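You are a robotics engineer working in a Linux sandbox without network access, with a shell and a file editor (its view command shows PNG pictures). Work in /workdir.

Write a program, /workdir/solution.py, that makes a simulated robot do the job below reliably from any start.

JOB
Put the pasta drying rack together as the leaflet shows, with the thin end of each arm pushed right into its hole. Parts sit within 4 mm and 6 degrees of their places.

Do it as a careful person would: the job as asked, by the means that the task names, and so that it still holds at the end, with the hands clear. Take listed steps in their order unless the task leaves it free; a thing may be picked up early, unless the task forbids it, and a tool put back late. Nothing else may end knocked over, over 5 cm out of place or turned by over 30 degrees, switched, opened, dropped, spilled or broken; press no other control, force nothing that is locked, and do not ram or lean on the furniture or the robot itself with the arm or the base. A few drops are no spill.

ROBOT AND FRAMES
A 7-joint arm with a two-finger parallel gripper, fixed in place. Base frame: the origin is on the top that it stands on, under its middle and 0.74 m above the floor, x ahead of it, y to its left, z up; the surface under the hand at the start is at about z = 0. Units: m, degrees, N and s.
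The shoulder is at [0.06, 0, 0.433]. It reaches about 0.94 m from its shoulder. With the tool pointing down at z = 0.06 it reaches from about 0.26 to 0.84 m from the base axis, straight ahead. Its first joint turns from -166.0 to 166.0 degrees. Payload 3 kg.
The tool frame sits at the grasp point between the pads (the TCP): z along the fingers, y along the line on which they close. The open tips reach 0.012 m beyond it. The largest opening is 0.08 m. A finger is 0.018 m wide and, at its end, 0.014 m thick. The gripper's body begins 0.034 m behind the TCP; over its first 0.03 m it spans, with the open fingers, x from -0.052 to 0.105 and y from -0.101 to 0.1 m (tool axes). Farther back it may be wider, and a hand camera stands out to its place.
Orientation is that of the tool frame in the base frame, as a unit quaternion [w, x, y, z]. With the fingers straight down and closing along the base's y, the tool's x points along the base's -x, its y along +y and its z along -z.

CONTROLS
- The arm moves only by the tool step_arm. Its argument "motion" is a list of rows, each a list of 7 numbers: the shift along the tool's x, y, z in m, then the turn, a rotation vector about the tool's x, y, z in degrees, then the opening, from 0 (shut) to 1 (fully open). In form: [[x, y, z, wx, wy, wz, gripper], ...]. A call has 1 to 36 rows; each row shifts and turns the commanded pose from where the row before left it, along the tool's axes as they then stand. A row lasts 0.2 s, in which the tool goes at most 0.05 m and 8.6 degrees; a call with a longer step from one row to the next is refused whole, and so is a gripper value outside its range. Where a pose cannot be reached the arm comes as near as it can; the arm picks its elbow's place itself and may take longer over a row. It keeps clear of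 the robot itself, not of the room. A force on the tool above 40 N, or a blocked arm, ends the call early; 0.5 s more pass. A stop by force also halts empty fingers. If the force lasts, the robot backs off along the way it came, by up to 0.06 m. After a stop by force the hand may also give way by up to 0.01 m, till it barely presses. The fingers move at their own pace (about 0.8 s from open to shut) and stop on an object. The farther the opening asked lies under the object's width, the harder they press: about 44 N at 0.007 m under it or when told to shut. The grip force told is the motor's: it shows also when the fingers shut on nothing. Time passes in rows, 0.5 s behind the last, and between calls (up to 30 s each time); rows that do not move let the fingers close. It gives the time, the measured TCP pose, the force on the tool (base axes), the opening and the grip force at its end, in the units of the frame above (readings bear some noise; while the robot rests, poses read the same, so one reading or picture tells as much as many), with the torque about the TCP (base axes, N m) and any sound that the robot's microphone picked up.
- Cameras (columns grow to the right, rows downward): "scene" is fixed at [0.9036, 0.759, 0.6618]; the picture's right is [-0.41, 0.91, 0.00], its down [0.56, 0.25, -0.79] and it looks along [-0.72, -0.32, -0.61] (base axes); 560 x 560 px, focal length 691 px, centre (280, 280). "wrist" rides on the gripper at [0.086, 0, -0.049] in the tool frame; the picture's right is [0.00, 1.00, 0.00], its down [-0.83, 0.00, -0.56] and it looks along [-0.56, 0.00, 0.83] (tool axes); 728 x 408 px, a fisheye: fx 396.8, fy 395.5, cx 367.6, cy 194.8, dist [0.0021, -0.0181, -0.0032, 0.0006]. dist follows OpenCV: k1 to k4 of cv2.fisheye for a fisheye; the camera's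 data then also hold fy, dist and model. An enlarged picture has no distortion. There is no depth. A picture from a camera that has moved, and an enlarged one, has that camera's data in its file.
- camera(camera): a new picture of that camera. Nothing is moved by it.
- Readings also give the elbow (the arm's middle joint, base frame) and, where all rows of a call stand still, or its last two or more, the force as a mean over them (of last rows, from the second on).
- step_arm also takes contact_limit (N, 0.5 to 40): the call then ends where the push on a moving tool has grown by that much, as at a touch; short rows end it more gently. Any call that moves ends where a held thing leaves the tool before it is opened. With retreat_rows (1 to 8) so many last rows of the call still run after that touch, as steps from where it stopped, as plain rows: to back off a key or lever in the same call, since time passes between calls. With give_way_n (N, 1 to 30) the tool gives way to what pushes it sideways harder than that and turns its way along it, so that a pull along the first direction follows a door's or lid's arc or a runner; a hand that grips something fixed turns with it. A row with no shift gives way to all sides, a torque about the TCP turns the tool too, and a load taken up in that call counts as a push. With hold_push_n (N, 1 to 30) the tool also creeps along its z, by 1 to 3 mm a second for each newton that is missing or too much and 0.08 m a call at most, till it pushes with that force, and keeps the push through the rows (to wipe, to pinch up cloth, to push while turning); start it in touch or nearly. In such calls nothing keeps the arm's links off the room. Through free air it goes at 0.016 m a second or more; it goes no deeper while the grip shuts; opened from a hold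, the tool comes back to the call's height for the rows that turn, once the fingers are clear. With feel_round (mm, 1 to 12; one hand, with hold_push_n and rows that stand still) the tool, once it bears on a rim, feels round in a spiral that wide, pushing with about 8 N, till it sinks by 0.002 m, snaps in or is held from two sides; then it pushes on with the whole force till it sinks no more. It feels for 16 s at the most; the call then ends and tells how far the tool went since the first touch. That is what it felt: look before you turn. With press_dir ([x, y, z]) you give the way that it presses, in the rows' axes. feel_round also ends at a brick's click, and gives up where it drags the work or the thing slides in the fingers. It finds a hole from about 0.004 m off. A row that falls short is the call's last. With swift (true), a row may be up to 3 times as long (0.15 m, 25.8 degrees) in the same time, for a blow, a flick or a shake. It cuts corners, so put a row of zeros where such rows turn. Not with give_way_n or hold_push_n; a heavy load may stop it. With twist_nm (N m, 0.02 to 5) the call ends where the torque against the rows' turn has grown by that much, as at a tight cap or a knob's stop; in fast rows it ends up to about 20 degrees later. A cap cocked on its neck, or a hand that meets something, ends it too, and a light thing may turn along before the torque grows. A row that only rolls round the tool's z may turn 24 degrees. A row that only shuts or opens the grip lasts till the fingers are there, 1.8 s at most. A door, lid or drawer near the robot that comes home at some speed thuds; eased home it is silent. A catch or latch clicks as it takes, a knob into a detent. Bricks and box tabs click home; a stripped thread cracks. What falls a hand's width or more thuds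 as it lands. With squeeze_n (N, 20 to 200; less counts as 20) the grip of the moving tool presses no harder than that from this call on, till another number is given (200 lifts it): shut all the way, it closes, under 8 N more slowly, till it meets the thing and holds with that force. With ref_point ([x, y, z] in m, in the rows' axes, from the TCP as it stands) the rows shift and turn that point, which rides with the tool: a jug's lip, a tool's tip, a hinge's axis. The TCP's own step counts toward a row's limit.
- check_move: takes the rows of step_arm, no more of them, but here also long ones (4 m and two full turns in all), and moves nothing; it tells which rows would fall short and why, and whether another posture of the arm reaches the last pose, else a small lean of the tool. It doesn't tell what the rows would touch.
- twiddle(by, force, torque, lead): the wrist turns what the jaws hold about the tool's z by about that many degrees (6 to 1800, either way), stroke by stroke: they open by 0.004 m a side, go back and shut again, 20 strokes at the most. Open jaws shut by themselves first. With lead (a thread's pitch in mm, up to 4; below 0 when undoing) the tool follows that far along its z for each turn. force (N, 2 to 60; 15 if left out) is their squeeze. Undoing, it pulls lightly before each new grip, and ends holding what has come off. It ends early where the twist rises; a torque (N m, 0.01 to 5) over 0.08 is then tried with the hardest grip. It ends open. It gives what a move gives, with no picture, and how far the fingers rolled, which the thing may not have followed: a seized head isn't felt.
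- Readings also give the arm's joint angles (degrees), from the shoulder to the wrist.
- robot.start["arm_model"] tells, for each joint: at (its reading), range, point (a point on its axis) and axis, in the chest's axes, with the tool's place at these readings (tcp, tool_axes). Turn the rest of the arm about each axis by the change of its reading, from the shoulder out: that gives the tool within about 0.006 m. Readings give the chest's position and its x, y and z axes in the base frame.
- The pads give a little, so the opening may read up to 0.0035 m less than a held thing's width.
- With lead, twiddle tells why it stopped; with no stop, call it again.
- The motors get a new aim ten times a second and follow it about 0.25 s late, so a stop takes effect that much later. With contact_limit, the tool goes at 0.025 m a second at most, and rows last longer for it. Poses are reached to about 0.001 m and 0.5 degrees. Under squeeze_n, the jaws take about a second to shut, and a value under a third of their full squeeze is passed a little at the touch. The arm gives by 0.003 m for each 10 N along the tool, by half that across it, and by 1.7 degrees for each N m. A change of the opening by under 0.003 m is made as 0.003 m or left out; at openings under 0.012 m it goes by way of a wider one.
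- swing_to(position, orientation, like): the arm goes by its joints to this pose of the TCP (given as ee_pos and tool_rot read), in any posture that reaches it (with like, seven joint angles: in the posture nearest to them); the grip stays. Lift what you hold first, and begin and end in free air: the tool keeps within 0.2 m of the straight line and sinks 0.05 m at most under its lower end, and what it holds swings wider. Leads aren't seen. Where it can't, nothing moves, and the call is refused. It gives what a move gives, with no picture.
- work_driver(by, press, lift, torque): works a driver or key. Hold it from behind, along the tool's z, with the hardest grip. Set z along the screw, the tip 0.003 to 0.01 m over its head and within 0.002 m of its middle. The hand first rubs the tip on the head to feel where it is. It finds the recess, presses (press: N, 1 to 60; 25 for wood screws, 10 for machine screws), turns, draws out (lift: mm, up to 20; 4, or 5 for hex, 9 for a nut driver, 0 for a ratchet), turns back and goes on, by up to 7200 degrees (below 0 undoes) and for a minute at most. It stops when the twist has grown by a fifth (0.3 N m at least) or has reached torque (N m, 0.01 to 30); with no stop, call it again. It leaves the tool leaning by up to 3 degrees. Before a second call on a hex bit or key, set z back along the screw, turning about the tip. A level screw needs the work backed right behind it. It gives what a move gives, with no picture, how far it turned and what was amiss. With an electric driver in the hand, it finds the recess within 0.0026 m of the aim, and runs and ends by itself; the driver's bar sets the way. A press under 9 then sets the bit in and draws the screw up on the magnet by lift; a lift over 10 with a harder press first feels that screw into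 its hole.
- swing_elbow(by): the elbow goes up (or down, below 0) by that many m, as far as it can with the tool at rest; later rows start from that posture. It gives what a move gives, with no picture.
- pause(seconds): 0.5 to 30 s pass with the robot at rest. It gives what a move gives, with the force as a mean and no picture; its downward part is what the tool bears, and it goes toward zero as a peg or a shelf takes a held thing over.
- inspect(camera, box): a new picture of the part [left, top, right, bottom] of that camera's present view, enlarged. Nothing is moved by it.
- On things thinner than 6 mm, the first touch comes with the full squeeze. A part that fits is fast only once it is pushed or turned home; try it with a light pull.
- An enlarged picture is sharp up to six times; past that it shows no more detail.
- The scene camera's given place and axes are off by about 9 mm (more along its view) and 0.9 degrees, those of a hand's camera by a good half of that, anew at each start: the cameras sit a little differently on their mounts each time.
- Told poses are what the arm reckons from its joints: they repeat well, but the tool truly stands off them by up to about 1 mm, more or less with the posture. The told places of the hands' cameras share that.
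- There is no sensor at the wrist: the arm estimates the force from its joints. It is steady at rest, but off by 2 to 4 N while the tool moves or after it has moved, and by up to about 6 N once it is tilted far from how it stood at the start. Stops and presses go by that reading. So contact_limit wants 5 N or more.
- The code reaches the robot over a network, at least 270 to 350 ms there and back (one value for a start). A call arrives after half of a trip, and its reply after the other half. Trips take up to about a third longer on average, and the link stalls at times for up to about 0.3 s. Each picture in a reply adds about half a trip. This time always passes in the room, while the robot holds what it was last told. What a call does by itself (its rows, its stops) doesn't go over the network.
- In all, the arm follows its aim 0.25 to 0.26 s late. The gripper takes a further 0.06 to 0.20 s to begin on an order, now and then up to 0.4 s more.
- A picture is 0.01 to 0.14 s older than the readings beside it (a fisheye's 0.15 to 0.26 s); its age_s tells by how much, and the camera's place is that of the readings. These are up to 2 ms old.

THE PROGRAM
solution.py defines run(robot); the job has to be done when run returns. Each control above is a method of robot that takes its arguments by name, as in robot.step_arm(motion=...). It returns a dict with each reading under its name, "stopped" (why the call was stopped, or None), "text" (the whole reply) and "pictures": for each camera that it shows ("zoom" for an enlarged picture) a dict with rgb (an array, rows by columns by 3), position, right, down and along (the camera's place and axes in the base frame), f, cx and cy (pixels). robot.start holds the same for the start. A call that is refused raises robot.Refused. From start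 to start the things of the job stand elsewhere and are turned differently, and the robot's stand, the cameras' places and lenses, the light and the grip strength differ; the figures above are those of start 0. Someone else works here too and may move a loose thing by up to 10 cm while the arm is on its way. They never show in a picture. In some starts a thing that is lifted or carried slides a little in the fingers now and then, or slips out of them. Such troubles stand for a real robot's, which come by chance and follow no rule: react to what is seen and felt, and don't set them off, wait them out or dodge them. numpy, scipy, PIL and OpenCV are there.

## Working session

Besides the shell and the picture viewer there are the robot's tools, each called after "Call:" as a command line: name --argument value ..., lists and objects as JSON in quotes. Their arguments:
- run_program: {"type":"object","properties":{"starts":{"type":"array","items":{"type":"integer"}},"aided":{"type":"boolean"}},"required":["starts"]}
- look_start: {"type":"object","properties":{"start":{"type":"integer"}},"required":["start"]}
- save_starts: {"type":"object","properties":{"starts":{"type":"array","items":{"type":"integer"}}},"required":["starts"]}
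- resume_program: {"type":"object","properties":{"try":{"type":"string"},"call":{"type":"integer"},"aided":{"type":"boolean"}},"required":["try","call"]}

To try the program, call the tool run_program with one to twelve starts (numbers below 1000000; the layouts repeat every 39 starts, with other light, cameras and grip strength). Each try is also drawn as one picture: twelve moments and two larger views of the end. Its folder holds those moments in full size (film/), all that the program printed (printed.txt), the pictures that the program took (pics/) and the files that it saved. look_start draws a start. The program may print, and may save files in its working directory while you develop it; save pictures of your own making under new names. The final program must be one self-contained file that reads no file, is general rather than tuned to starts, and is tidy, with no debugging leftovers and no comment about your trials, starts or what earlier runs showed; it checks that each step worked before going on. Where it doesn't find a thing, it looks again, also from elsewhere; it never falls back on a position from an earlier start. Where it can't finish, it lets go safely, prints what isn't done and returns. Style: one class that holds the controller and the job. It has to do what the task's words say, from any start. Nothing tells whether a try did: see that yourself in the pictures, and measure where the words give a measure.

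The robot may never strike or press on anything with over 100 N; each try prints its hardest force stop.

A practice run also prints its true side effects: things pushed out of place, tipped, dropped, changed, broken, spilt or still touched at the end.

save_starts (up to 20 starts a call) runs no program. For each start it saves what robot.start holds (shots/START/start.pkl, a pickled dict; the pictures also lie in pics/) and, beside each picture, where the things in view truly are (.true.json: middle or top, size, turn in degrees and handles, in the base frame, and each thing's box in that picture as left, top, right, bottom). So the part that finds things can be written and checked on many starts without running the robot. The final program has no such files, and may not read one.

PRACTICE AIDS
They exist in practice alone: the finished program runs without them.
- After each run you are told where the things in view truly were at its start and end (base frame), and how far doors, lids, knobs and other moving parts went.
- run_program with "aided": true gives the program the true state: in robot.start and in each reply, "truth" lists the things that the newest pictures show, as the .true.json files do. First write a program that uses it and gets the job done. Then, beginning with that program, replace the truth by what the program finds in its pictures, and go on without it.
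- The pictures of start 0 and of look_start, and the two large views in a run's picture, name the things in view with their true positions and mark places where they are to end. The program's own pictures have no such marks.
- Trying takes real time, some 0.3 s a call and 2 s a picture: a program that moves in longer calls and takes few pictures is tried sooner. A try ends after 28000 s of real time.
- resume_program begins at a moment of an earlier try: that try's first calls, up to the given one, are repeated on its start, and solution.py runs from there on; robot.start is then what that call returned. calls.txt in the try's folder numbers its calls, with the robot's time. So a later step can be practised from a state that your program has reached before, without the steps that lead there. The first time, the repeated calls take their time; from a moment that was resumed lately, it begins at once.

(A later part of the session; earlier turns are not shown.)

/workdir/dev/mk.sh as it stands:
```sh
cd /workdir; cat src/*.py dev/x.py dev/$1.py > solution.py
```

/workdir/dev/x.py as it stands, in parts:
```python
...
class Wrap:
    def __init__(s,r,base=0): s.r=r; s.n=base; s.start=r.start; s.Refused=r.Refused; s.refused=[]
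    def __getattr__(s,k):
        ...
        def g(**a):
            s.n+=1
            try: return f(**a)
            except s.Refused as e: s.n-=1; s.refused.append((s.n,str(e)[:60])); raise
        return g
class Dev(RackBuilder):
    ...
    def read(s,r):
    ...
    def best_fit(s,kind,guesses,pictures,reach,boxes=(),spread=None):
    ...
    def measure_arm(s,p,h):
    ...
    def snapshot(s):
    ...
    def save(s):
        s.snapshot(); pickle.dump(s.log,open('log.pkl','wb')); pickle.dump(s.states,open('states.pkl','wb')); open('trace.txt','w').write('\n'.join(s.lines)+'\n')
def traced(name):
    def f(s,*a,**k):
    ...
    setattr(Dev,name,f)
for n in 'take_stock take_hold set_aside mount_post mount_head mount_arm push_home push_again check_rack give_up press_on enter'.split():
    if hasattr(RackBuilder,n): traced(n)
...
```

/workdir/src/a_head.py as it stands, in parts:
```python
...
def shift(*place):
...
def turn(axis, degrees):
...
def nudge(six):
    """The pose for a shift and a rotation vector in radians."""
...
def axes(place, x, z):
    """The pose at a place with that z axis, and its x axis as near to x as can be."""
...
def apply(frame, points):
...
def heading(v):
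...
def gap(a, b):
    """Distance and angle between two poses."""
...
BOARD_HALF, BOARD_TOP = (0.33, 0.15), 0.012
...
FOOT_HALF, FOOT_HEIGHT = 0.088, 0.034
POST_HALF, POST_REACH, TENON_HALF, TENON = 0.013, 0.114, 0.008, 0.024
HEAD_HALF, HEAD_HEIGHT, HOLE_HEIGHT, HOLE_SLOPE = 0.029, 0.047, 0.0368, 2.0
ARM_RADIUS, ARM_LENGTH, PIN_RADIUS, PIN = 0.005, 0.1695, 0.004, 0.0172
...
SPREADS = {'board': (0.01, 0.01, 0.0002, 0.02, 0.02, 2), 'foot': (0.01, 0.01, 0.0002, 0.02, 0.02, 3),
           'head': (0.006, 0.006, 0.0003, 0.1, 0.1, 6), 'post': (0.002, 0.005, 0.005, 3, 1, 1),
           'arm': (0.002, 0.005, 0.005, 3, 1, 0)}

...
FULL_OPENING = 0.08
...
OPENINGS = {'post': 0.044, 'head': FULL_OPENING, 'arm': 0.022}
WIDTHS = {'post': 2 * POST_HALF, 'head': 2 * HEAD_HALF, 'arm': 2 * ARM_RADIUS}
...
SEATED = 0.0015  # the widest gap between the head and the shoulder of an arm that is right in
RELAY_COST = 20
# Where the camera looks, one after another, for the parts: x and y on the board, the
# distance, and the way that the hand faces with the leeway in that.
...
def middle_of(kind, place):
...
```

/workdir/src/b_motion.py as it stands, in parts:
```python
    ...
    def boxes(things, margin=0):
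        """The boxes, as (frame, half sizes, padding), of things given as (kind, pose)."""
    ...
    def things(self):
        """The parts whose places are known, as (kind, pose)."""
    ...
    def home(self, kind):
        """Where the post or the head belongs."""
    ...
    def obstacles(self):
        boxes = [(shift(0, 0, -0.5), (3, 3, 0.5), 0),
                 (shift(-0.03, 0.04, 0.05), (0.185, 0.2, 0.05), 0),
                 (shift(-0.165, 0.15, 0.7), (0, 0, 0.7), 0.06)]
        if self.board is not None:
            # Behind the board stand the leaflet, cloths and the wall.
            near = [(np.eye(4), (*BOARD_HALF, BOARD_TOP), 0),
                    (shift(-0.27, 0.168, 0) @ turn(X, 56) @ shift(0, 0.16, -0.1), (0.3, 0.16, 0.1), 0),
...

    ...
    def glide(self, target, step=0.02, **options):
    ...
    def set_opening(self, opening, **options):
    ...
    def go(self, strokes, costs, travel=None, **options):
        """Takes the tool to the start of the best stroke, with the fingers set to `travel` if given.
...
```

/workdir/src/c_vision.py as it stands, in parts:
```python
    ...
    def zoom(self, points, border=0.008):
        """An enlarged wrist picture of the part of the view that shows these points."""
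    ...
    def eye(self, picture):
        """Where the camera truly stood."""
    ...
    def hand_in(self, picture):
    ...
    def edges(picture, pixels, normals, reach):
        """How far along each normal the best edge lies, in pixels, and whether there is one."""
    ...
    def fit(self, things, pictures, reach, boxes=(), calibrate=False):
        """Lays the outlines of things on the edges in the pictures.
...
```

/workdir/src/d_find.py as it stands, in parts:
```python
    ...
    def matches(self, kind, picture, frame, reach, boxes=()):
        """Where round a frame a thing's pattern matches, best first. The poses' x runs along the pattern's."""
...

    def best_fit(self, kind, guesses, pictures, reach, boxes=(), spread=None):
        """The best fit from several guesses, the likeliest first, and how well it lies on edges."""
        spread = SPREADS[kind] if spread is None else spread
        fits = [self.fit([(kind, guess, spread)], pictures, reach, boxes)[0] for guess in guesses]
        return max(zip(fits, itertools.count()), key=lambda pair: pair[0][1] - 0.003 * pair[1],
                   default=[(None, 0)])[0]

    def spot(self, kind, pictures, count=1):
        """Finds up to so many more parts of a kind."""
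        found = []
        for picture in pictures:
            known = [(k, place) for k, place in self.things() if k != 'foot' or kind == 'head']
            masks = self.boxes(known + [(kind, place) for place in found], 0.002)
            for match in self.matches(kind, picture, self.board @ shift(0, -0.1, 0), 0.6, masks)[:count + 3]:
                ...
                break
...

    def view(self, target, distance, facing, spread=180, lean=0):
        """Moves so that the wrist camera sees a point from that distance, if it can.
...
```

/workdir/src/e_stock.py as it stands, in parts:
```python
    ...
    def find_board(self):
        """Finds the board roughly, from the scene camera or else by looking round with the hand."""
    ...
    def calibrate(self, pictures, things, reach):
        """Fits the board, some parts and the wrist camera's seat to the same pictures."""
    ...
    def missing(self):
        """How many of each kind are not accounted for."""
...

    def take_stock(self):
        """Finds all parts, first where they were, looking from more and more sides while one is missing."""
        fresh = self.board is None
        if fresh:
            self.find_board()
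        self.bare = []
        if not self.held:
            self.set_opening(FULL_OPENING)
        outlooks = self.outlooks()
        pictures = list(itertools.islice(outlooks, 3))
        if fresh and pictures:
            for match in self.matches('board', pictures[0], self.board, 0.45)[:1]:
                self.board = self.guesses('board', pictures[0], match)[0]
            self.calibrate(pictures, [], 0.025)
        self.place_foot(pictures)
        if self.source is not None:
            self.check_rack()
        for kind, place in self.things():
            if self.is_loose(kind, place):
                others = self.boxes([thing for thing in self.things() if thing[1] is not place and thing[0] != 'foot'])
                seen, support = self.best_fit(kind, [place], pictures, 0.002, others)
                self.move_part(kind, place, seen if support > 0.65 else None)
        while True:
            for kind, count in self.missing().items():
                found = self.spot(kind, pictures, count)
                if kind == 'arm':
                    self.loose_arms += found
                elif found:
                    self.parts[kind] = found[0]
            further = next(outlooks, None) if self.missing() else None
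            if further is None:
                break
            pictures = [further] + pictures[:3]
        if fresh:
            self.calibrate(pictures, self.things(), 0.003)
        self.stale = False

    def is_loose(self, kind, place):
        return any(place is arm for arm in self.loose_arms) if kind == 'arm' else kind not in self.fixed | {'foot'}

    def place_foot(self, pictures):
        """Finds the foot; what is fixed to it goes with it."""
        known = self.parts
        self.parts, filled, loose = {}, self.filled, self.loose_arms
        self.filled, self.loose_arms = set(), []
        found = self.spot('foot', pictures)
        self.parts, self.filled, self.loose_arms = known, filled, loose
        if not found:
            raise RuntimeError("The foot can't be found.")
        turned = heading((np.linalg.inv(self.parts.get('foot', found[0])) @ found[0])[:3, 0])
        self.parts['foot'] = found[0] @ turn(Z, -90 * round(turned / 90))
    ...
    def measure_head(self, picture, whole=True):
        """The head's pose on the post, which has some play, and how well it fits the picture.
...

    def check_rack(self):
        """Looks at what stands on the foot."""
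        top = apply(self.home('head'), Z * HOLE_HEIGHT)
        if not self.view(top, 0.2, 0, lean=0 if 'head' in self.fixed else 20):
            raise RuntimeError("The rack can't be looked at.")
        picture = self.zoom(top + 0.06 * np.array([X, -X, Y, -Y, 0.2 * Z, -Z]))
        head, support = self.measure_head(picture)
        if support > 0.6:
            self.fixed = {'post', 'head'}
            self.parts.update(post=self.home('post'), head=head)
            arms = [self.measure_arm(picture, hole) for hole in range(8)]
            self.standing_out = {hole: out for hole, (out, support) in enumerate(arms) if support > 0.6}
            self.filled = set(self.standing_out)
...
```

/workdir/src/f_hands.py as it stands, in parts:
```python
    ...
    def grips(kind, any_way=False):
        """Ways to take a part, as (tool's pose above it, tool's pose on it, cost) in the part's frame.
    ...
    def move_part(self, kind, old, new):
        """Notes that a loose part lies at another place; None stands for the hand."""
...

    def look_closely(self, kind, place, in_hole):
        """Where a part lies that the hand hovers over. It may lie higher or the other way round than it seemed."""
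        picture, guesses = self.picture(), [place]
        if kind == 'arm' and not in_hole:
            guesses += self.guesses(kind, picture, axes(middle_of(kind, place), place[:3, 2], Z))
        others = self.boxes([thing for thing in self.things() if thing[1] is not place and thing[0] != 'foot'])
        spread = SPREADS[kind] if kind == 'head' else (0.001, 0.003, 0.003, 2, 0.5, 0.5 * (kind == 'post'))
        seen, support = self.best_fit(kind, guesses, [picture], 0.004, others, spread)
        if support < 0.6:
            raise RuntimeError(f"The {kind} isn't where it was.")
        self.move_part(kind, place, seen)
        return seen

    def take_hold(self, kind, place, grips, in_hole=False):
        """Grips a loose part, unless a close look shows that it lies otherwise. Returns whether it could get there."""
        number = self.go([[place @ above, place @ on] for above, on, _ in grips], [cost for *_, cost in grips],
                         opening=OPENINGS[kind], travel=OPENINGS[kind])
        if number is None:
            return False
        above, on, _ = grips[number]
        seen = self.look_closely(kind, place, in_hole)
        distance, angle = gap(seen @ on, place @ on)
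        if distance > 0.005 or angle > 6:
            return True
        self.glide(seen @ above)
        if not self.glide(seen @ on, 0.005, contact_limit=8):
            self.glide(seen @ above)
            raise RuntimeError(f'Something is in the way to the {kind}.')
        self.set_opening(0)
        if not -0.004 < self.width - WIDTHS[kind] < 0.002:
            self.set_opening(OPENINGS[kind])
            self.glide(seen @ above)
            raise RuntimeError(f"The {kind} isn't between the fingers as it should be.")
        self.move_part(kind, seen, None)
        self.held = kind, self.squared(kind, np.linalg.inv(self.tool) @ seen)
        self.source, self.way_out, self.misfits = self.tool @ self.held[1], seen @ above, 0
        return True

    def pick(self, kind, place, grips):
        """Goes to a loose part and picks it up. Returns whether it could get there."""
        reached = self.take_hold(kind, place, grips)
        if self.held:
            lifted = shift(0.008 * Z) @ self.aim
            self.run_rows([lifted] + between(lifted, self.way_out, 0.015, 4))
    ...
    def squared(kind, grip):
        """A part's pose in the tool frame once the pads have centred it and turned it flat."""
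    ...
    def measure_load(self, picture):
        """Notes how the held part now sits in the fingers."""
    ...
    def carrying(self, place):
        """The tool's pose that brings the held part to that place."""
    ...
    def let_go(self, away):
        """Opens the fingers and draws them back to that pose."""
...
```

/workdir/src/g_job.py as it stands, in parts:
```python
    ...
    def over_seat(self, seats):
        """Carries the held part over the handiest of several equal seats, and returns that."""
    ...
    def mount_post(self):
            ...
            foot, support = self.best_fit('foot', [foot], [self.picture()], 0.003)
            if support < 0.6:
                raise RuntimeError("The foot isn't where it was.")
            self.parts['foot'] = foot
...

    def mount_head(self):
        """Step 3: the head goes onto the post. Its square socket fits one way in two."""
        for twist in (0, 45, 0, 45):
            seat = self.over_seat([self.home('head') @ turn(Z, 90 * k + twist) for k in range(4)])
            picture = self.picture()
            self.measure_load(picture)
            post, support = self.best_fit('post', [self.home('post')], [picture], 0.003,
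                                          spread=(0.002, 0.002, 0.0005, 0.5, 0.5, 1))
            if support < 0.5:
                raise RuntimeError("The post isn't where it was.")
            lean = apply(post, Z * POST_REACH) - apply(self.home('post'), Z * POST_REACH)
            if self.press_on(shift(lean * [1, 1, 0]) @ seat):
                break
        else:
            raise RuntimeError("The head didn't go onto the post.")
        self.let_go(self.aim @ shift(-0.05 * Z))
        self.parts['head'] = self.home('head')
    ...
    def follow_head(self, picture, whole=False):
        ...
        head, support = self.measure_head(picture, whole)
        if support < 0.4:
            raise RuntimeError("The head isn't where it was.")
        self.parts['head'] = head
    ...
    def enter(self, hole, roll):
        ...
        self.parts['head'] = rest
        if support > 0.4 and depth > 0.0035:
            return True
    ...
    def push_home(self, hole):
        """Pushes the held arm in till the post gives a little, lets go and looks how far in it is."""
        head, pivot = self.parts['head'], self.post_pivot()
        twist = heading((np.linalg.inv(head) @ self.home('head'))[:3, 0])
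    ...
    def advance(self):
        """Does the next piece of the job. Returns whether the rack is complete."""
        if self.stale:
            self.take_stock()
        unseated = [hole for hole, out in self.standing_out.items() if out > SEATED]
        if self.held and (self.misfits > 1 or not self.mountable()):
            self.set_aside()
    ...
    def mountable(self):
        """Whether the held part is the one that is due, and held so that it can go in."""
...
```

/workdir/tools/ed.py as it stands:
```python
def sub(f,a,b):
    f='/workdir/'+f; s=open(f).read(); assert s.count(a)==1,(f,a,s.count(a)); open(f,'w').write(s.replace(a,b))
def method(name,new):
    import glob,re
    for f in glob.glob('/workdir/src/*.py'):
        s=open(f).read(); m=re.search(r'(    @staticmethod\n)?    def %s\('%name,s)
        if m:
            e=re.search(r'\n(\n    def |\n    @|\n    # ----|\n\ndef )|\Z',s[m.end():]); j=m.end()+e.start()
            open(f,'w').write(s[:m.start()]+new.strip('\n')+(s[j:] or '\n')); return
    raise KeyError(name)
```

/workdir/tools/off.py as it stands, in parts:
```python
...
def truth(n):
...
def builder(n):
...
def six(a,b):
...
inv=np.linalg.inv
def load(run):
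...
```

View /workdir/out/a.png

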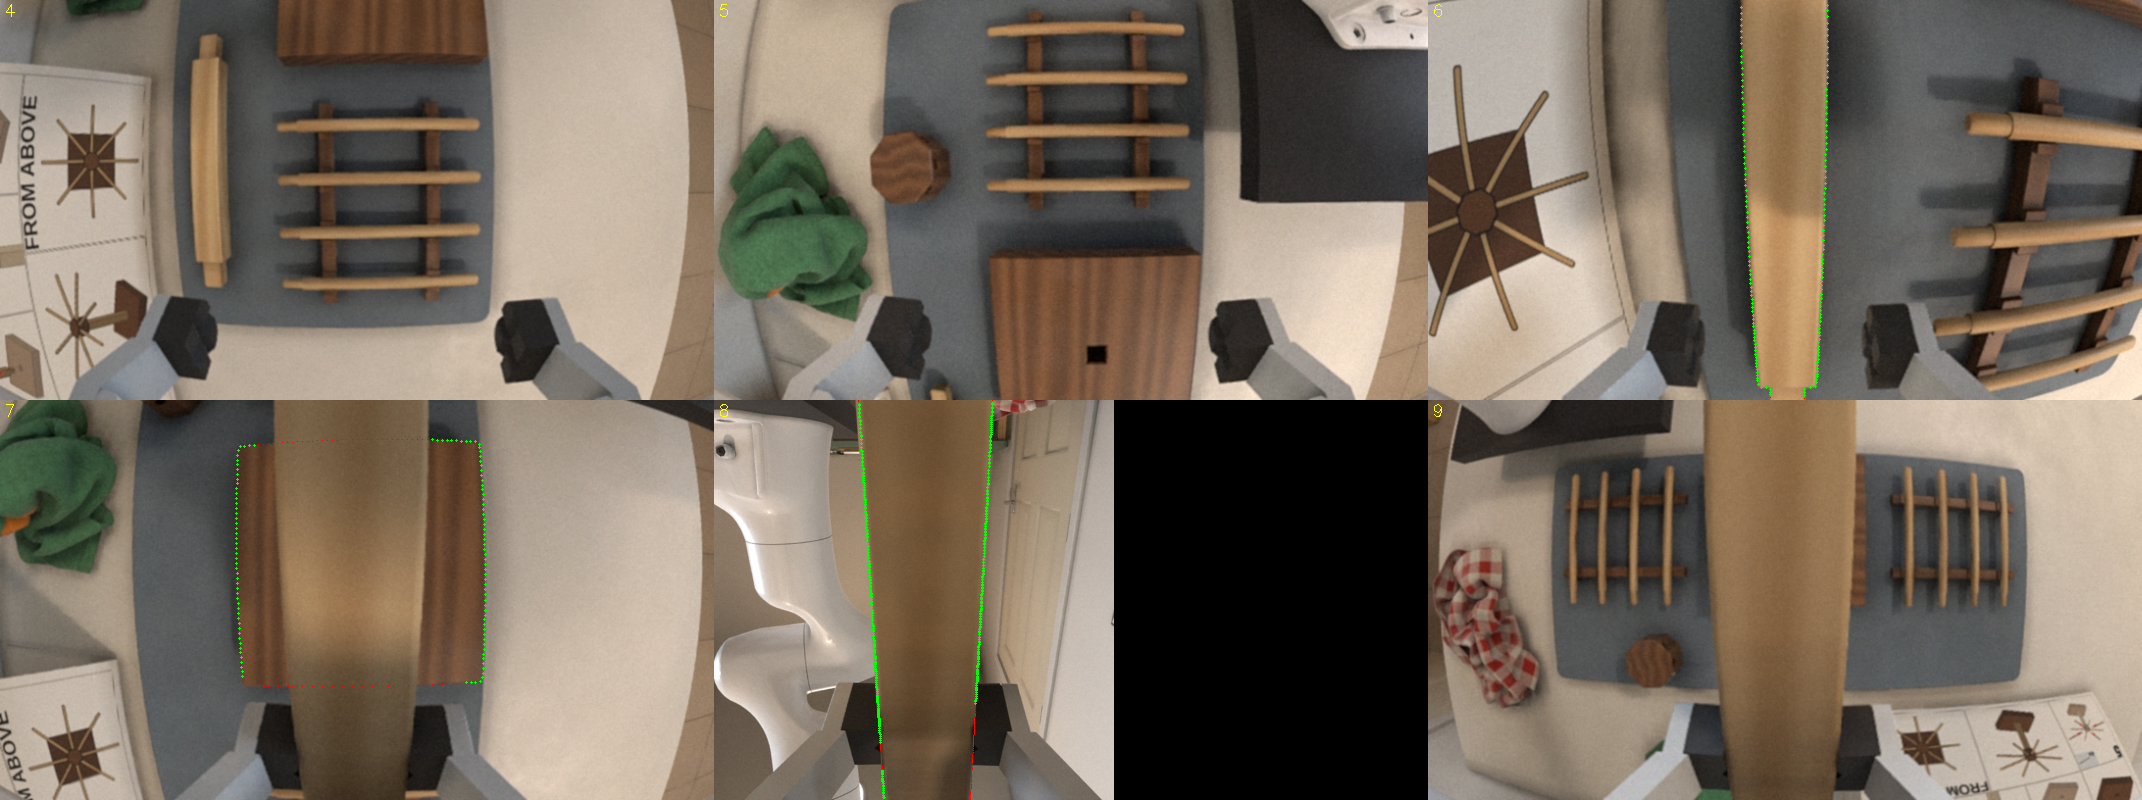

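```bash
cd /workdir; cat > tools/cal2.py <<'EOF'
exec(open('tools/off.py').read())
for run in sys.argv[1:]:
    L,at=load(run); b=at(12); print(run,'mount',six(np.eye(4),b.mount).round(2))
    S=[p for p in L if p['mounted'] and p['call']>0][:3]
    th=lambda: [('board',b.board,SPREADS['board'])]+[(k,p,SPREADS[k]) for k,p in b.things()]
    m0=b.mount.copy()
    for sub in ([0,1,2],[0,1],[0,2],[1,2],[0],[1],[2]):
        b.mount=m0.copy(); f=b.fit(th(),[S[i] for i in sub],0.002,calibrate=True); print('  ',sub,six(np.eye(4),b.mount).round(2),np.round([s for _,s in f[:4]],2))
    b.mount=m0
    H=[p for p in L if p['load'] and p['load'][0]=='post']
    g=at(15).held[1] if at(15).held else at(16).held[1]
    for p in H[:4]:
        hand=b.hand_in(p); seen,s=b.best_fit('post',[hand@g],[dict(p,load=None)],0.002,spread=(0.003,0.003,0,1,3,0.3)); print('   held',p['call'],six(hand@g,seen).round(2),round(s,2))
    H=[p for p in L if p['load'] and p['load'][0]=='arm']
    print('   arm y',[ (round(p['load'][1][1,3]*1e3,1), round(np.degrees(p['load'][1][1,2]),1)) for p in H[:12]])
EOF
python3 tools/cal2.py 021_start25 021_start4 021_start0
```

```text
021_start25 mount [0. 0. 0. 0. 0. 0.]Traceback (most recent call last):
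  File "/workdir/tools/cal2.py", line 8, in <module>
    b.mount=m0.copy(); f=b.fit(th(),[S[i] for i in sub],0.002,calibrate=True); print('  ',sub,six(np.eye(4),b.mount).round(2),np.round([s for _,s in f[:4]],2))
                         ~~~~~^^^^^^^^^^^^^^^^^^^^^^^^^^^^^^^^^^^^^^^^^^^^^^^
  File "sol", line 625, in fit
ValueError: matmul: Input operand 0 does not have enough dimensions (has 0, gufunc core with signature (n?,k),(k,m?)->(n?,m?) requires 1)
```

```bash
cd /workdir; sed -i 's/b=at(12)/b=at(20)/; s/g=at(15).held\[1\] if at(15).held else at(16).held\[1\]/g=at(20).held[1]/' tools/cal2.py; python3 tools/cal2.py 021_start25 021_start4 021_start0
```

```text
021_start25 mount [ 3.55  4.69 -0.44  0.76 -0.56 -0.27]
   [0, 1, 2] [ 4.42  4.12 -0.51  0.67 -0.58 -0.56] [0.69 0.74 0.62 0.63]
   [0, 1] [-0.27  4.   -0.29  0.71 -0.27 -0.65] [0.62 0.7  0.58 0.66]
   [0, 2] [ 4.09  2.88 -0.87  0.58 -0.58 -0.36] [0.5  0.68 0.13 0.41]
   [1, 2] [ 3.78  4.59 -0.42  0.73 -0.58 -0.33] [0.89 0.91 0.83 0.83]
   [0] [ 9.12  3.56 12.92  0.63 -0.71 -0.01] [0.32 0.71 0.17 0.4 ]
   [1] [ 2.87  4.5  -0.46  0.65 -0.47 -0.28] [0.87 0.92 0.83 0.83]
   [2] [ 2.3   4.26 -0.69  0.64 -0.42 -0.26] [0.95 0.96 0.   0.  ]
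   held 17 [ 0.16  1.45  0.   -0.06 -0.53  0.  ] 0.91
   held 23 [-1.07  1.72  0.   -0.17 -1.21  0.  ] 0.69
   held 28 [-0.22  1.47  0.   -0.08 -0.74  0.  ] 0.94
   held 30 [-0.19  1.47  0.   -0.11 -0.68  0.  ] 0.89
   arm y []
021_start4 mount [ 4.28  4.36  0.92  0.86 -0.23 -0.13]
   [0, 1, 2] [ 6.52  2.42  0.66  0.59 -0.47 -0.05] [0.68 0.73 0.57 0.66]
   [0, 1] [ 5.    2.83  0.63  0.56 -0.37  0.21] [0.62 0.66 0.58 0.71]
   [0, 2] [ 5.36  4.69  1.    0.76 -0.41 -0.9 ] [0.56 0.62 0.18 0.42]
   [1, 2] [ 5.1   4.32  0.93  0.84 -0.33 -0.14] [0.84 0.94 0.78 0.83]
   [0] [ 0.87  2.5  -4.93  1.03 -0.6   0.22] [0.41 0.25 0.26 0.41]
   [1] [ 5.12  4.04  0.86  0.82 -0.32 -0.17] [0.84 0.97 0.78 0.83]
   [2] [ 4.35  4.23  1.12  0.9  -0.22 -0.13] [0.87 0.98 0.   0.  ]
   held 19 [-0.28 -0.02  0.   -0.04  0.03 -0.  ] 0.78
   held 22 [-0.71  0.05  0.   -0.16  0.09 -0.  ] 0.88
   arm y [(np.float64(-0.0), np.float64(-0.0)), (np.float64(0.0), np.float64(0.0)), (np.float64(0.1), np.float64(0.1)), (np.float64(0.1), np.float64(0.1)), (np.float64(0.1), np.float64(0.1)), (np.float64(-0.0), np.float64(-0.0)), (np.float64(0.0), np.float64(0.0)), (np.float64(0.2), np.float64(0.2)), (np.float64(-0.0), np.float64(-0.0)), (np.float64(-0.0), np.float64(0.0)), (np.float64(0.0), np.float64(0.0)), (np.float64(0.2), np.float64(0.2))]
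021_start0 mount [ 1.23  5.33 -3.26  0.14  0.1   0.39]
   [0, 1, 2] [-1.3   5.04 -3.09  0.12  0.37 -0.01] [0.69 0.69 0.6  0.69]
   [0, 1] [ 6.57  8.59 -2.97  0.15  0.04  0.26] [0.75 0.64 0.48 0.67]
   [0, 2] [-3.24  3.11 -2.87  0.06  0.43  0.89] [0.68 0.6  0.43 0.47]
   [1, 2] [ 1.01  5.53 -3.28  0.18  0.13  0.3 ] [0.86 0.91 0.79 0.84]
   [0] [ 2.74  3.64 -0.42  0.04  0.01  0.46] [0.68 0.29 0.32 0.49]
   [1] [ 1.27  5.68 -3.24  0.18  0.09  0.32] [0.88 0.91 0.77 0.86]
   [2] [ 0.73  5.67 -3.41  0.24  0.15  0.34] [0.83 0.94 0.33 0.  ]
   held 18 [ 0.49  0.79  0.   -0.13  0.06  0.  ] 0.9
   held 24 [ 0.27  0.86  0.   -0.18  0.05  0.  ] 0.99
   arm y [(np.float64(-0.0), np.float64(-0.0)), (np.float64(0.0), np.float64(-0.0)), (np.float64(0.0), np.float64(0.0)), (np.float64(0.8), np.float64(0.1)), (np.float64(0.0), np.float64(0.0)), (np.float64(0.9), np.float64(0.1)), (np.float64(0.0), np.float64(0.0)), (np.float64(0.8), np.float64(0.0))]
```

```bash
cd /workdir; for r in runs/021* runs/020* runs/017*; do echo $r; tail -n 3 $r/printed.txt | cut -c1-300; done; grep -h stock\ \\[ runs/01[6-9]*/trace.txt runs/02*/trace.txt | grep -v "fixed {" | cut -c1-150; sed -n 1,400p runs/021_start4/calls.txt | sed -n 1,14p | cut -c1-220; tail -n 42 runs/021_start4/trace.txt | cut -c1-170
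```

```text
runs/021_start0
[234] The foot can't be found.
Not done: the post is not in place, the head is not in place, 8 of the 8 arms are not seen right in their holes.
calls 235 time 603.5 cpu 179
runs/021_start25
[68] The foot can't be found.
Not done: the post is not in place, the head is not in place, 8 of the 8 arms are not seen right in their holes.
calls 75 time 138.8 cpu 18
runs/021_start4
[312] No loose arm can be taken.
Not done: 1 of the 8 arms are not seen right in their holes.
calls 313 time 636.9 cpu 68
runs/020_start9
It isn't clear how the arm sits in the fingers.
Not done: 7 of the 8 arms are not seen right in their holes.
calls 240 time 522.2 cpu 94
runs/017_start9
[283] The arm isn't where it was.
Not done: 8 of the 8 arms are not seen right in their holes.
calls 284 time 537.9 cpu 79
[8 15s p5]    stock ['foot', 'post', 'head'] 8 fixed set() set() mount [ -1.1  -0.9 -10.4   0.2  -0.1   0. ]
[9 15s p5]    stock ['foot', 'post', 'head'] 8 fixed set() set() mount [ 1.2  5.3 -3.3  0.1  0.1  0.4]
[165 406s p39]    stock ['foot', 'head'] 8 fixed set() set() mount [ 1.2  5.3 -3.3  0.1  0.1  0.4]
[199 532s p52]    stock ['foot', 'post'] 8 fixed set() set() mount [ 1.2  5.3 -3.3  0.1  0.1  0.4]
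[8 14s p5]    stock ['foot', 'post', 'head'] 8 fixed set() set() mount [ 3.5  4.7 -0.4  0.8 -0.6 -0.3]
[9 19s p5]    stock ['foot', 'post', 'head'] 8 fixed set() set() mount [ 4.3  4.4  0.9  0.9 -0.2 -0.1]
1 0.3 s camera
2 3.6 s step_arm
3 5.6 s swing_to
4 6.0 s camera
5 12.7 s swing_to
6 13.0 s camera
7 16.4 s swing_to
8 19.4 s swing_to
9 19.8 s camera
10 27.0 s step_arm
11 32.1 s swing_to
12 32.5 s camera
13 33.9 s step_arm
14 37.2 s step_arm
[290 601s p72]    arm 4 out 0.0 sup 0.91
[290 601s p72]    arm 6 out 0.0 sup 0.97
[290 601s p72]    arm 7 out 0.0 sup 0.97
[290 601s p72]    fit take_stock arm 0.89 [-0.2  0.1 -0.2  0.  -0.   0. ]
[290 601s p72]    stock ['foot', 'post', 'head'] 1 fixed {'post', 'head'} {0, 1, 2, 3, 4, 6, 7} mount [ 4.3  4.4  0.9  0.9 -0.2 -0.1]
[290 601s p72]    plan [ 0.   -0.32]>5*
[290 601s p72] take_hold arm
[290 601s p72]    held False 0.0802 None [ 0.   -0.32  0.  ]
[290 601s p72] SETBACK No loose arm can be taken.
[290 601s p72] take_stock
[299 615s p75] check_rack
[301 618s p76]    fit measure_head head 0.72 [ 1.3  0.7  0.   0.   0.  -0.1]
[301 618s p76]    arm 0 out 0.0 sup 0.97
[301 618s p76]    arm 1 out 0.0 sup 0.97
[301 618s p76]    arm 2 out 0.0 sup 0.94
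[301 618s p76]    arm 3 out 0.0 sup 0.95
[301 618s p76]    arm 4 out 0.0 sup 0.91
[301 618s p76]    arm 6 out 0.0 sup 0.95
[301 618s p76]    arm 7 out 0.0 sup 0.98
[301 618s p76]    fit take_stock arm 0.87 [ 0.3 -0.5  0.1 -0.   0.1  0. ]
[301 618s p76]    stock ['foot', 'post', 'head'] 1 fixed {'post', 'head'} {0, 1, 2, 3, 4, 6, 7} mount [ 4.3  4.4  0.9  0.9 -0.2 -0.1]
[301 618s p76]    plan [ 0.   -0.32]>5*
[301 618s p76] take_hold arm
[301 618s p76]    held False 0.0802 None [ 0.   -0.32  0.  ]
[301 618s p76] SETBACK No loose arm can be taken.
[301 618s p76] take_stock
[310 631s p79] check_rack
[312 634s p80]    fit measure_head head 0.74 [ 1.3  0.9  0.   0.   0.  -0.1]
[312 634s p80]    arm 0 out 0.0 sup 0.88
[312 634s p80]    arm 1 out 0.0 sup 0.98
[312 634s p80]    arm 2 out 0.0 sup 0.92
[312 634s p80]    arm 3 out 0.0 sup 0.95
[312 634s p80]    arm 4 out 0.0 sup 0.88
[312 634s p80]    arm 6 out 0.0 sup 0.94
[312 634s p80]    arm 7 out 0.0 sup 0.97
[312 634s p80]    fit take_stock arm 0.94 [ 0.3  0.3  0.4  0.  -0.  -0. ]
[312 634s p80]    stock ['foot', 'post', 'head'] 1 fixed {'post', 'head'} {0, 1, 2, 3, 4, 6, 7} mount [ 4.3  4.4  0.9  0.9 -0.2 -0.1]
[312 634s p80]    plan [ 0.   -0.32]>5*
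[312 634s p80] take_hold arm
[312 634s p80]    held False 0.0802 None [ 0.   -0.32  0.01]
[312 634s p80] SETBACK No loose arm can be taken.
[312 634s p80] give_up
```

```bash
cd /workdir; cat > /tmp/e1.py <<'EOF'
exec(open('/workdir/tools/ed.py').read())
sub('src/b_motion.py',"boxes = [(shift(0, 0, -0.5), (3, 3, 0.5), 0),","boxes = [(shift(0, 0, -0.5), (3, 3, 0.5), -0.001),")
sub('src/b_motion.py',"near = [(np.eye(4), (*BOARD_HALF, BOARD_TOP), 0),","near = [(np.eye(4), (*BOARD_HALF, BOARD_TOP), -0.001),")
EOF
head -5 src/b_motion.py; grep -n "shift(0, 0, -0.5)" src/*.py; python3 /tmp/e1.py; (python3 tools/sch.py $(seq 0 19) > out/sch_a.txt &  python3 tools/sch.py $(seq 20 38) > out/sch_b.txt; wait); cat out/sch_a.txt out/sch_b.txt
```

```text
    # ---- The arm's kinematics ----

    def model_arm(self, start):
        model, chest = start['arm_model'], np.array(start['chest position'])
src/b_motion.py:77:        boxes = [(shift(0, 0, -0.5), (3, 3, 0.5), 0),
0  0>2 1>0 5>6 6>4 2>5 4>1*(1.5) 3>3 7>7*(2.3) | ins 0.8 1s 4s
1  0>2 4>4 5>6 6>0 1>1 7>5*(1.8) 2>3 3>7 | ins 0.4 1s 4s
2  0>2 4>4 6>6 5>0 1>7 2>1 3>3 7>5*(2.5) | ins 0.7 1s 3s
3  0>2 4>4 6>6 5>0 1>1 2>3 3>7 7>5*(5.0) | ins 0.6 1s 3s
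4  0>4 1>6 2>0 5>2 3>1*(2.0) 6>5 4>3*(1.0) 7>7 | ins 0.3 1s 3s
5  0>2 6>6 5>4 7>0 1>7 2>1*(1.9) 3>3*(3.0) 4>5*(1.3) | ins 0.8 1s 4s
6  0>2 1>4 4>6 5>0 6>3*(1.4) 2>7 3>1 7>5*(2.5) | ins 0.7 1s 4s
7  4>2 5>4 7>6 6>0 2>1 0>5 1>7 3>3 | ins 0.3 1s 3s
8  0>2 1>6 5>4 6>0 2>1*(1.5) 3>3*(2.1) 4>5*(1.2) 7>7*(1.4) | ins 0.4 1s 4s
9  0>4 4>2 6>6 5>0 2>1 3>3 1>7 7>5*(2.7) | ins 0.7 1s 4s
10  5>6 6>2 2>4 4>0 0>3 1>1 3>7 7>5*(5.0) | ins 0.4 1s 3s
11  1>2 0>6 4>4 5>0 2>1*(1.6) 3>7*(3.4) 6>3 7>5 | ins 0.5 1s 3s
12  0>2 1>4 4>6 5>0 2>7 3>1 6>3*(2.2) 7>5*(4.7) | ins 0.7 1s 4s
13  0>2 1>6 5>4 6>0 2>1*(1.5) 3>3*(2.0) 4>5*(1.2) 7>7*(1.6) | ins 0.4 1s 4s
14  1>2 0>6 4>4 5>0 6>3 2>5*(1.8) 3>7*(3.9) 7>1 | ins 0.6 1s 3s
15  0>4 4>2 5>6 6>0 1>3*(1.4) 2>5*(1.8) 3>7*(1.8) 7>1 | ins 0.4 1s 4s
16  0>6 5>4 6>2 7>0 1>1 2>3 3>7 4>5*(1.3) | ins 0.8 1s 4s
17  6>2 4>6 5>0 0>4 1>7 7>5*(3.9) 2>1 3>3 | ins 0.5 1s 3s
18  1>4 0>0 4>6 5>2 2>1*(1.3) 3>7*(2.3) 6>5 7>3 | ins 0.6 1s 3s
19  0>2 4>4 6>6 5>0 2>1 7>5*(2.0) 1>7 3>3 | ins 0.7 1s 3s
20  1>2 2>4 4>6 5>0 0>5*(1.1) 6>3 3>7*(2.1) 7>1 | ins 0.7 1s 3s
21  0>2 1>6 5>4 6>0 3>3 4>5*(1.3) 2>1 7>7*(1.5) | ins 0.5 1s 4s
22  0>2 4>4 5>6 6>0 1>1 3>3 2>7 7>5*(1.6) | ins 0.7 1s 3s
23  0>2 5>4 6>6 4>0 1>3 2>7 3>1 7>5*(5.0) | ins 0.4 1s 4s
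24  7>2 0>6 5>4 4>0 1>1 2>3 3>5 6>7 | ins 0.8 1s 3s
25  0>2 2>4 4>6 5>0 6>3 1>1 3>5 7>7 | ins 0.8 1s 3s
26  0>2 1>6 6>0 5>4 2>1*(1.5) 3>3*(2.1) 4>5*(1.3) 7>7*(1.7) | ins 0.3 1s 4s
27  0>2 4>4 5>6 6>0 1>1 2>3 3>7 7>5*(1.5) | ins 0.5 1s 3s
28  1>2 0>6 4>4 5>0 2>5*(1.8) 3>7*(4.8) 6>3 7>1 | ins 0.5 1s 3s
29  0>2 5>4 6>6 4>0 1>1 2>7 3>3 7>5*(1.9) | ins 0.4 1s 3s
30  6>0 7>6 4>2 5>4 1>5 0>7 2>1 3>3 | ins 0.6 1s 3s
31  0>2 6>4 5>6 7>0 1>1 2>3 3>7 4>5*(1.2) | ins 0.6 1s 4s
32  0>2 4>4 5>6 6>0 1>1 2>7 3>3 7>5*(2.7) | ins 0.6 1s 3s
33  1>2 2>4 4>6 5>0 7>1 0>5*(1.1) 3>7*(2.1) 6>3 | ins 0.8 1s 3s
34  4>0 5>2 7>4 6>6 0>3*(NONE) 1>1 2>5 3>7 | ins 0.8 1s 4s
35  0>2 4>4 5>6 6>0 1>1 2>7 3>3 7>5*(2.3) | ins 0.5 1s 3s
36  4>2 5>6 6>0 7>4 0>3 1>5 2>7 3>1*(1.6) | ins 0.3 1s 3s
37  1>2 0>6 4>4 5>0 2>5*(1.7) 3>7*(4.6) 6>3 7>1 | ins 0.6 1s 3s
38  0>2 5>4 6>6 4>0 1>1 2>3 3>7 7>5*(1.6) | ins 0.7 1s 3s
```

View /workdir/shots/34/pics/000_scene.png

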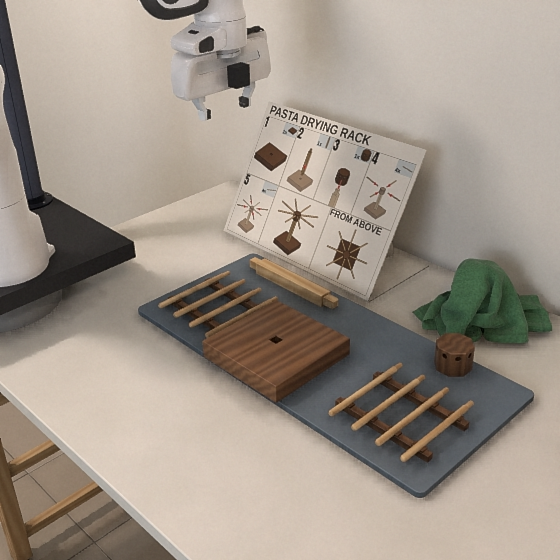

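```bash
cd /workdir; cat > /tmp/f.py <<'EOF'
exec(open('tools/off.py').read())
for n in range(39):
    b=builder(n); F=inv(b.board)@b.parts['foot']; H=inv(b.board)@b.parts['head']; P=inv(b.board)@b.parts['post']
    g=[]
    for a in b.loose_arms:
        line=apply(a,np.linspace(0*Z,-ARM_LENGTH*Z,9)); q=np.abs(apply(inv(b.parts['foot']),line)[:,:2])-FOOT_HALF
        g.append(np.linalg.norm(np.maximum(q,0),axis=1)-0.005)
    g=np.array(g); k=g.min(1).argmin()
    if g.min()<0.045: print(n,'foot',(F[:2,3]*1e3).round(),round(heading(F[:3,0])%90),'arm',k,(g[k]*1e3).round())
EOF
python3 /tmp/f.py
```

```text
0 foot [ 14. -55.] 3 arm 4 [42. 41. 40. 39. 38. 37. 36. 35. 33.]
4 foot [ 14. -48.] 75 arm 4 [30. 18. 22. 27. 33. 38. 44. 49. 55.]
7 foot [ 10. -61.] 4 arm 4 [48. 47. 46. 44. 43. 41. 40. 39. 37.]
10 foot [ -7. -63.] 63 arm 0 [77. 68. 58. 48. 38. 29. 19. 16. 30.]
18 foot [ 10. -68.] 86 arm 4 [44. 36. 36. 38. 39. 41. 43. 44. 46.]
26 foot [-11. -26.] 9 arm 0 [29. 32. 35. 39. 42. 46. 49. 53. 56.]
30 foot [-19. -37.] 3 arm 0 [28. 29. 31. 32. 33. 35. 36. 37. 38.]
34 foot [-34. -69.] 1 arm 0 [26. 17. 17. 17. 18. 18. 18. 19. 19.]
36 foot [ 15. -44.] 76 arm 4 [26. 18. 23. 28. 33. 38. 44. 49. 54.]
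```

```bash
cd /workdir; cat > /tmp/e2.py <<'EOF'
exec(open('/workdir/tools/ed.py').read())
method('take_stock','''
    def take_stock(self):
        """Finds all parts, first where they were, looking from more and more sides while one is missing."""
        fresh = self.board is None
        if fresh:
            self.find_board()
        self.bare = []
        if not self.held:
            self.set_opening(FULL_OPENING)
        outlooks = self.outlooks()
        pictures = list(itertools.islice(outlooks, 3))
        if fresh and pictures:
            for match in self.matches('board', pictures[0], self.board, 0.45)[:1]:
                self.board = self.guesses('board', pictures[0], match)[0]
            self.calibrate(pictures, [], 0.025)
        while not self.place_foot(pictures):
            pictures = list(itertools.islice(outlooks, 1)) or self.fail("The foot can't be found.")
        if self.source is not None:
            self.check_rack()
        for kind, place in self.things():
            if self.is_loose(kind, place):
                seen, support = self.best_fit(kind, [place], pictures, 0.002, self.others(place))
                self.move_part(kind, place, seen if support > 0.65 else None)
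        while True:
            for kind, count in self.missing().items():
                for place in self.spot(kind, pictures, count):
                    self.move_part(kind, None, place)
            further = next(outlooks, None) if self.missing() else None
            if further is None:
                break
            pictures = [further] + pictures[:3]
        if fresh:
            self.calibrate(pictures, self.things(), 0.003)
        self.stale = False
'''.replace('''        while not self.place_foot(pictures):
            pictures = list(itertools.islice(outlooks, 1)) or self.fail("The foot can't be found.")
''','''        while not self.place_foot(pictures):
            further = next(outlooks, None)
            if further is None:
                raise RuntimeError("The foot can't be found.")
            pictures = [further] + pictures[:3]
'''))
method('is_loose','''
    def is_loose(self, kind, place):
        return any(place is arm for arm in self.loose_arms) if kind == 'arm' else kind not in self.fixed | {'foot'}

    def others(self, place):
        """The boxes of the parts that may hide the one at that place."""
        return self.boxes([(kind, other) for kind, other in self.things() if other is not place and kind != 'foot'])
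''')
method('place_foot','''
    def place_foot(self, pictures):
        """Finds the foot; what is fixed to it goes with it. Returns whether it was seen."""
        for found in self.spot('foot', pictures):
            turned = heading((np.linalg.inv(self.parts.get('foot', found)) @ found)[:3, 0])
            self.parts['foot'] = found @ turn(Z, -90 * round(turned / 90))
            self.parts.update({kind: self.home(kind) for kind in self.fixed})
            return True
        return False
''')
sub('src/d_find.py',"known = [(k, place) for k, place in self.things() if k != 'foot' or kind == 'head']",
 "known = [(k, place) for k, place in self.things() if kind != 'foot' and (k != 'foot' or kind == 'head')]")
method('check_rack','''
    def check_rack(self):
        """Looks at what stands on the foot, and from further sides while less is seen than should be there."""
        top = apply(self.home('head'), Z * HOLE_HEIGHT)
        fixed, standing_out, looked = set(), {}, False
        for facing, spread in ((0, 180), (0, 30), (120, 30), (240, 30)):
            if not self.view(top, 0.2, heading(self.tool[:3, 0]) + 100 if looked else facing, 60 if looked else 180,
                             lean=0 if 'head' in self.fixed and self.filled else 20):
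                continue
            looked = True
        pass
'''.replace('''        fixed, standing_out, looked = set(), {}, False
        for facing, spread in ((0, 180), (0, 30), (120, 30), (240, 30)):
            if not self.view(top, 0.2, heading(self.tool[:3, 0]) + 100 if looked else facing, 60 if looked else 180,
                             lean=0 if 'head' in self.fixed and self.filled else 20):
                continue
            looked = True
        pass
''','''        fixed, standing_out = set(), {}
        for leeway in (180, 60, 60):
            if not self.view(top, 0.2, heading(self.tool[:3, 0]) + 120, leeway, 0 if 'head' in self.fixed else 20):
                raise RuntimeError("The rack can't be looked at.")
            picture = self.zoom(top + 0.06 * np.array([X, -X, Y, -Y, 0.2 * Z, -Z]))
            head, support = self.measure_head(picture)
            if support > HEAD_SEEN:
                fixed, self.parts['head'] = {'post', 'head'}, head
                for hole in range(8):
                    out, support = self.measure_arm(picture, hole)
                    if support > 0.6:
                        standing_out[hole] = out
            elif self.measure_post(picture)[1] > 0.8:
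                fixed.add('post')
            if fixed >= self.fixed and set(standing_out) >= self.filled:
                break
        self.fixed, self.filled, self.standing_out = fixed, set(standing_out), standing_out
        if fixed:
            self.parts['post'] = self.home('post')
'''))
method('post_pivot','''
    def measure_post(self, picture):
        return self.best_fit('post', [self.home('post')], [picture], 0.003, spread=(0.002, 0.002, 0.0005, 0.5, 0.5, 1))

    def post_pivot(self):
        return apply(self.parts['foot'], Z * (FOOT_HEIGHT - TENON / 2))
''')
method('look_closely','''
    def look_closely(self, kind, place, in_hole):
        """Where a part lies that the hand hovers over. It may have rolled, or lie higher or the other way round."""
        picture, guesses = self.picture(), [place]
        if kind == 'arm' and not in_hole:
            guesses += [place @ shift(0, aside, 0) for aside in (0.005, -0.005, 0.01, -0.01)]
            guesses += self.guesses(kind, picture, axes(middle_of(kind, place), place[:3, 2], Z))
        seen, support = self.best_fit(kind, guesses, [picture], 0.004, self.others(place),
                                      (0.001, 0.003, 0.003, 2, 1, 0) if in_hole else None)
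        if support < 0.6:
            raise RuntimeError(f"The {kind} isn't where it was.")
        self.move_part(kind, place, seen)
        return seen
''')
method('best_fit','''
    def best_fit(self, kind, guesses, pictures, reach, boxes=(), spread=None):
        """The best fit from several guesses, the likeliest first, and how well it lies on edges."""
        fits = [self.fit([(kind, guess, spread or self.leeway(kind, guess))], pictures, reach, boxes)[0]
                for guess in guesses]
        return max(zip(fits, itertools.count()), key=lambda pair: pair[0][1] - 0.003 * pair[1],
                   default=[(None, 0)])[0]

    @staticmethod
    def leeway(kind, guess):
        """How far a lying part may be off a guess. One that lies aslant has no known height."""
        return SPREADS['aslant' if kind in ('post', 'arm') and abs(guess[2, 2]) > 0.02 else kind]
''')
sub('src/a_head.py',"""           'head': (0.006, 0.006, 0.0003, 0.1, 0.1, 6), 'post': (0.002, 0.005, 0.005, 3, 1, 1),
           'arm': (0.002, 0.005, 0.005, 3, 1, 0)}""","""           'head': (0.006, 0.006, 0.0003, 0.1, 0.1, 6), 'post': (0.00005, 0.005, 0.005, 3, 0.02, 0.02),
           'arm': (0.00005, 0.005, 0.005, 3, 0.02, 0), 'aslant': (0.003, 0.005, 0.005, 3, 2, 0)}""")
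sub('src/a_head.py',"RELAY_COST = 20\n","""HEAD_SEEN = 0.8  # how well the head's outline has to lie on edges
# Where a tenon is tried, one after another, round the place where its socket seems to be.
POKES = 0.0025 * np.array([(0, 0), (1, 0), (-1, 0), (0, 1), (0, -1), (2, 0), (-2, 0), (1, 1), (-1, -1), (1, -1), (-1, 1)])
RELAY_COST = 20
""")
method('take_hold','''
    def take_hold(self, kind, place, grips, in_hole=False):
        """Grips a loose part, unless a close look shows that it lies otherwise. Returns whether it could get there."""
        for opening in (OPENINGS[kind], WIDTHS[kind] + 0.006):
            number = self.go([[place @ above, place @ on] for above, on, _ in grips], [cost for *_, cost in grips],
                             opening=opening, travel=opening)
            if number is not None:
                break
        else:
            return False
        above, on, _ = grips[number]
        seen = self.look_closely(kind, place, in_hole)
        distance, angle = gap(seen @ on, place @ on)
        if distance > 0.005 or angle > 6:
            return True
        self.glide(seen @ above)
        self.glide(seen @ on, 0.005, contact_limit=8)
        if gap(self.tool, seen @ on)[0] > 0.003:
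            self.glide(seen @ above)
            raise RuntimeError(f'Something is in the way to the {kind}.')
        self.set_opening(0)
        if not -0.004 < self.width - WIDTHS[kind] < 0.002:
            self.set_opening(opening)
            self.glide(seen @ above)
            raise RuntimeError(f"The {kind} isn't between the fingers as it should be.")
        self.move_part(kind, seen, None)
        self.held = kind, self.squared(kind, np.linalg.inv(self.tool) @ seen)
        self.source, self.way_out, self.misfits = self.tool @ self.held[1], seen @ above, 0
        return True
''')
method('press_on','''
    def press_on(self, seat, pokes):
        """Lowers the held part onto its seat, trying at each of the offsets. Returns whether it came to bear there."""
        for x, y in pokes:
            target = self.carrying(seat @ shift(x, y, 0))
            self.glide(shift(0.036 * Z) @ target, 0.01)
            self.glide(shift(-0.012 * Z) @ target, 0.002, contact_limit=9)
            if -0.009 < self.tool[2, 3] - target[2, 3] < 0.011:
                self.glide(shift(Z * (self.tool[2, 3] - self.aim[2, 3])) @ self.aim, 0.002)
                return True
            self.glide(shift(0.036 * Z) @ target, 0.01)
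        self.glide(shift(0.07 * Z) @ target, 0.01)
        return False
''')
method('mount_post','''
    def centre_camera(self):
        """The pads centre what they hold, so an offset that shows there is the camera's. Far views stay as they are."""
        aside = 1.25 * self.held[1][1, 3]
        self.mount = self.mount @ nudge([-aside, 0, 0, 0, aside / 0.35, 0])

    def mount_post(self):
        """Step 2: the post goes into the foot."""
        foot, taken = self.parts['foot'], self.held
        if self.view(middle_of('foot', foot), 0.28, 0):
            picture = self.picture()
            self.measure_load(picture)
            self.centre_camera()
            self.held = taken
            foot, support = self.best_fit('foot', [foot], [picture], 0.003)
            if support < 0.6:
                raise RuntimeError("The foot isn't where it was.")
            self.parts['foot'] = foot
        seat = self.over_seat([self.home('post') @ turn(Z, 90 * k) @ turn(X, 180) for k in range(4)])
        self.measure_load(self.zoom(apply(self.tool @ self.held[1], [-0.02 * Z, 0.07 * Z]), 0.02))
        slid = np.linalg.norm(apply(self.held[1], POST_REACH * Z) - apply(taken[1], POST_REACH * Z)) > 0.004
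        self.held = ('post', self.squared(*self.held)) if slid else taken
        if not self.press_on(seat, POKES):
            raise RuntimeError("The post didn't go into the foot.")
        self.leave_on_rack()

    def leave_on_rack(self):
        """Lets go of the post or the head and looks whether it stays."""
        kind = self.held[0]
        self.fixed.add(kind)
        self.parts[kind] = self.home(kind)
        self.let_go(self.aim @ shift(-0.055 * Z))
        self.check_rack()
        if kind not in self.fixed:
            raise RuntimeError(f"The {kind} didn't stay in its place.")
''')
method('mount_head','''
    def mount_head(self):
        """Step 3: the head goes onto the post. Its square socket fits one way in two."""
        for pokes, twist in itertools.product((POKES[:1], POKES[:5]), (0, 45)):
            seat = self.over_seat([self.home('head') @ turn(Z, 90 * k + twist) for k in range(4)])
            picture = self.picture()
            self.measure_load(picture)
            post, support = self.measure_post(picture)
            if support < 0.5:
                raise RuntimeError("The post isn't where it was.")
            lean = apply(post, Z * POST_REACH) - apply(self.home('post'), Z * POST_REACH)
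            if self.press_on(shift(lean * [1, 1, 0]) @ seat, pokes):
                self.leave_on_rack()
                return
        raise RuntimeError("The head didn't go onto the post.")
''')
sub('src/g_job.py','''        if self.stale:
            self.take_stock()
        unseated''','''        if self.stale and not (self.held and self.held[0] != 'arm'):
            self.take_stock()
        unseated''')
sub('src/g_job.py',"if self.held and (self.misfits > 1 or not self.mountable()):","if self.held and (self.stale or self.misfits > 1 or not self.mountable()):")
sub('src/g_job.py','''        if support < 0.4:
            raise RuntimeError("The head isn't where it was.")''','''        if support < 0.6:
            raise RuntimeError("The head isn't where it was.")''')
sub('src/g_job.py',"if support > 0.4 and depth > 0.0035:","if support > 0.6 and depth > 0.0035:")
# dev: keep truth
sub('dev/x.py',"            try: return f(**a)\n","            try: r=f(**a); s.truth.append((s.n,k,[(t['name'],t['centre'],t.get('yaw')) for t in r.get('truth',[]) if t['name'].startswith('rack')])) if isinstance(r,dict) and r.get('truth') else 0; return r\n")
sub('dev/x.py',"s.refused=[]","s.refused=[]; s.truth=[]")
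sub('dev/x.py',"s.snapshot(); pickle.dump(s.log,","s.snapshot(); pickle.dump(s.robot.truth,open('truth.pkl','wb')); pickle.dump(s.log,")
EOF
python3 /tmp/e2.py; grep -n "SPREADS" src/*.py; cat tools/hd.py
```

```text
src/a_head.py:160:SPREADS = {'board': (0.01, 0.01, 0.0002, 0.02, 0.02, 2), 'foot': (0.01, 0.01, 0.0002, 0.02, 0.02, 3),
src/d_find.py:97:        return SPREADS['aslant' if kind in ('post', 'arm') and abs(guess[2, 2]) > 0.02 else kind]
src/e_stock.py:27:        fits = self.fit([(kind, place, SPREADS[kind]) for kind, place in things], pictures, reach, calibrate=True)
exec(open('tools/off.py').read())
for run in sys.argv[1:]:
    L,at=load(run); out=[]; t=time.time(); n=0
    for i,p in enumerate(L):
        F=[f for f in p.get('fits',[]) if f[0]=='head' and f[1][2,3]>0.2 and 'dist' not in p]
        if not F: continue
        try: b=at(p['call'])
        except ValueError: continue
        b.mount=p['mount']; b.fixed={'post','head'}; b.parts['head']=b.home('head')@shift(0,0,F[0][1][2,3]-b.home('head')[2,3])
        h,s=b.measure_head(p,False); n+=1
        b.parts['head']=b.parts['head']@shift(0.014,0.013,0); _,s2=b.measure_head(p,False)
        out.append('%d:%.2f>%.2f(%.1f)/%.2f'%(i+1,F[0][2],s,np.linalg.norm(six(F[0][1],h)[:2]),s2))
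        if n>=18: break
    print(run,*out,'%.2fs'%((time.time()-t)/n/2))
```

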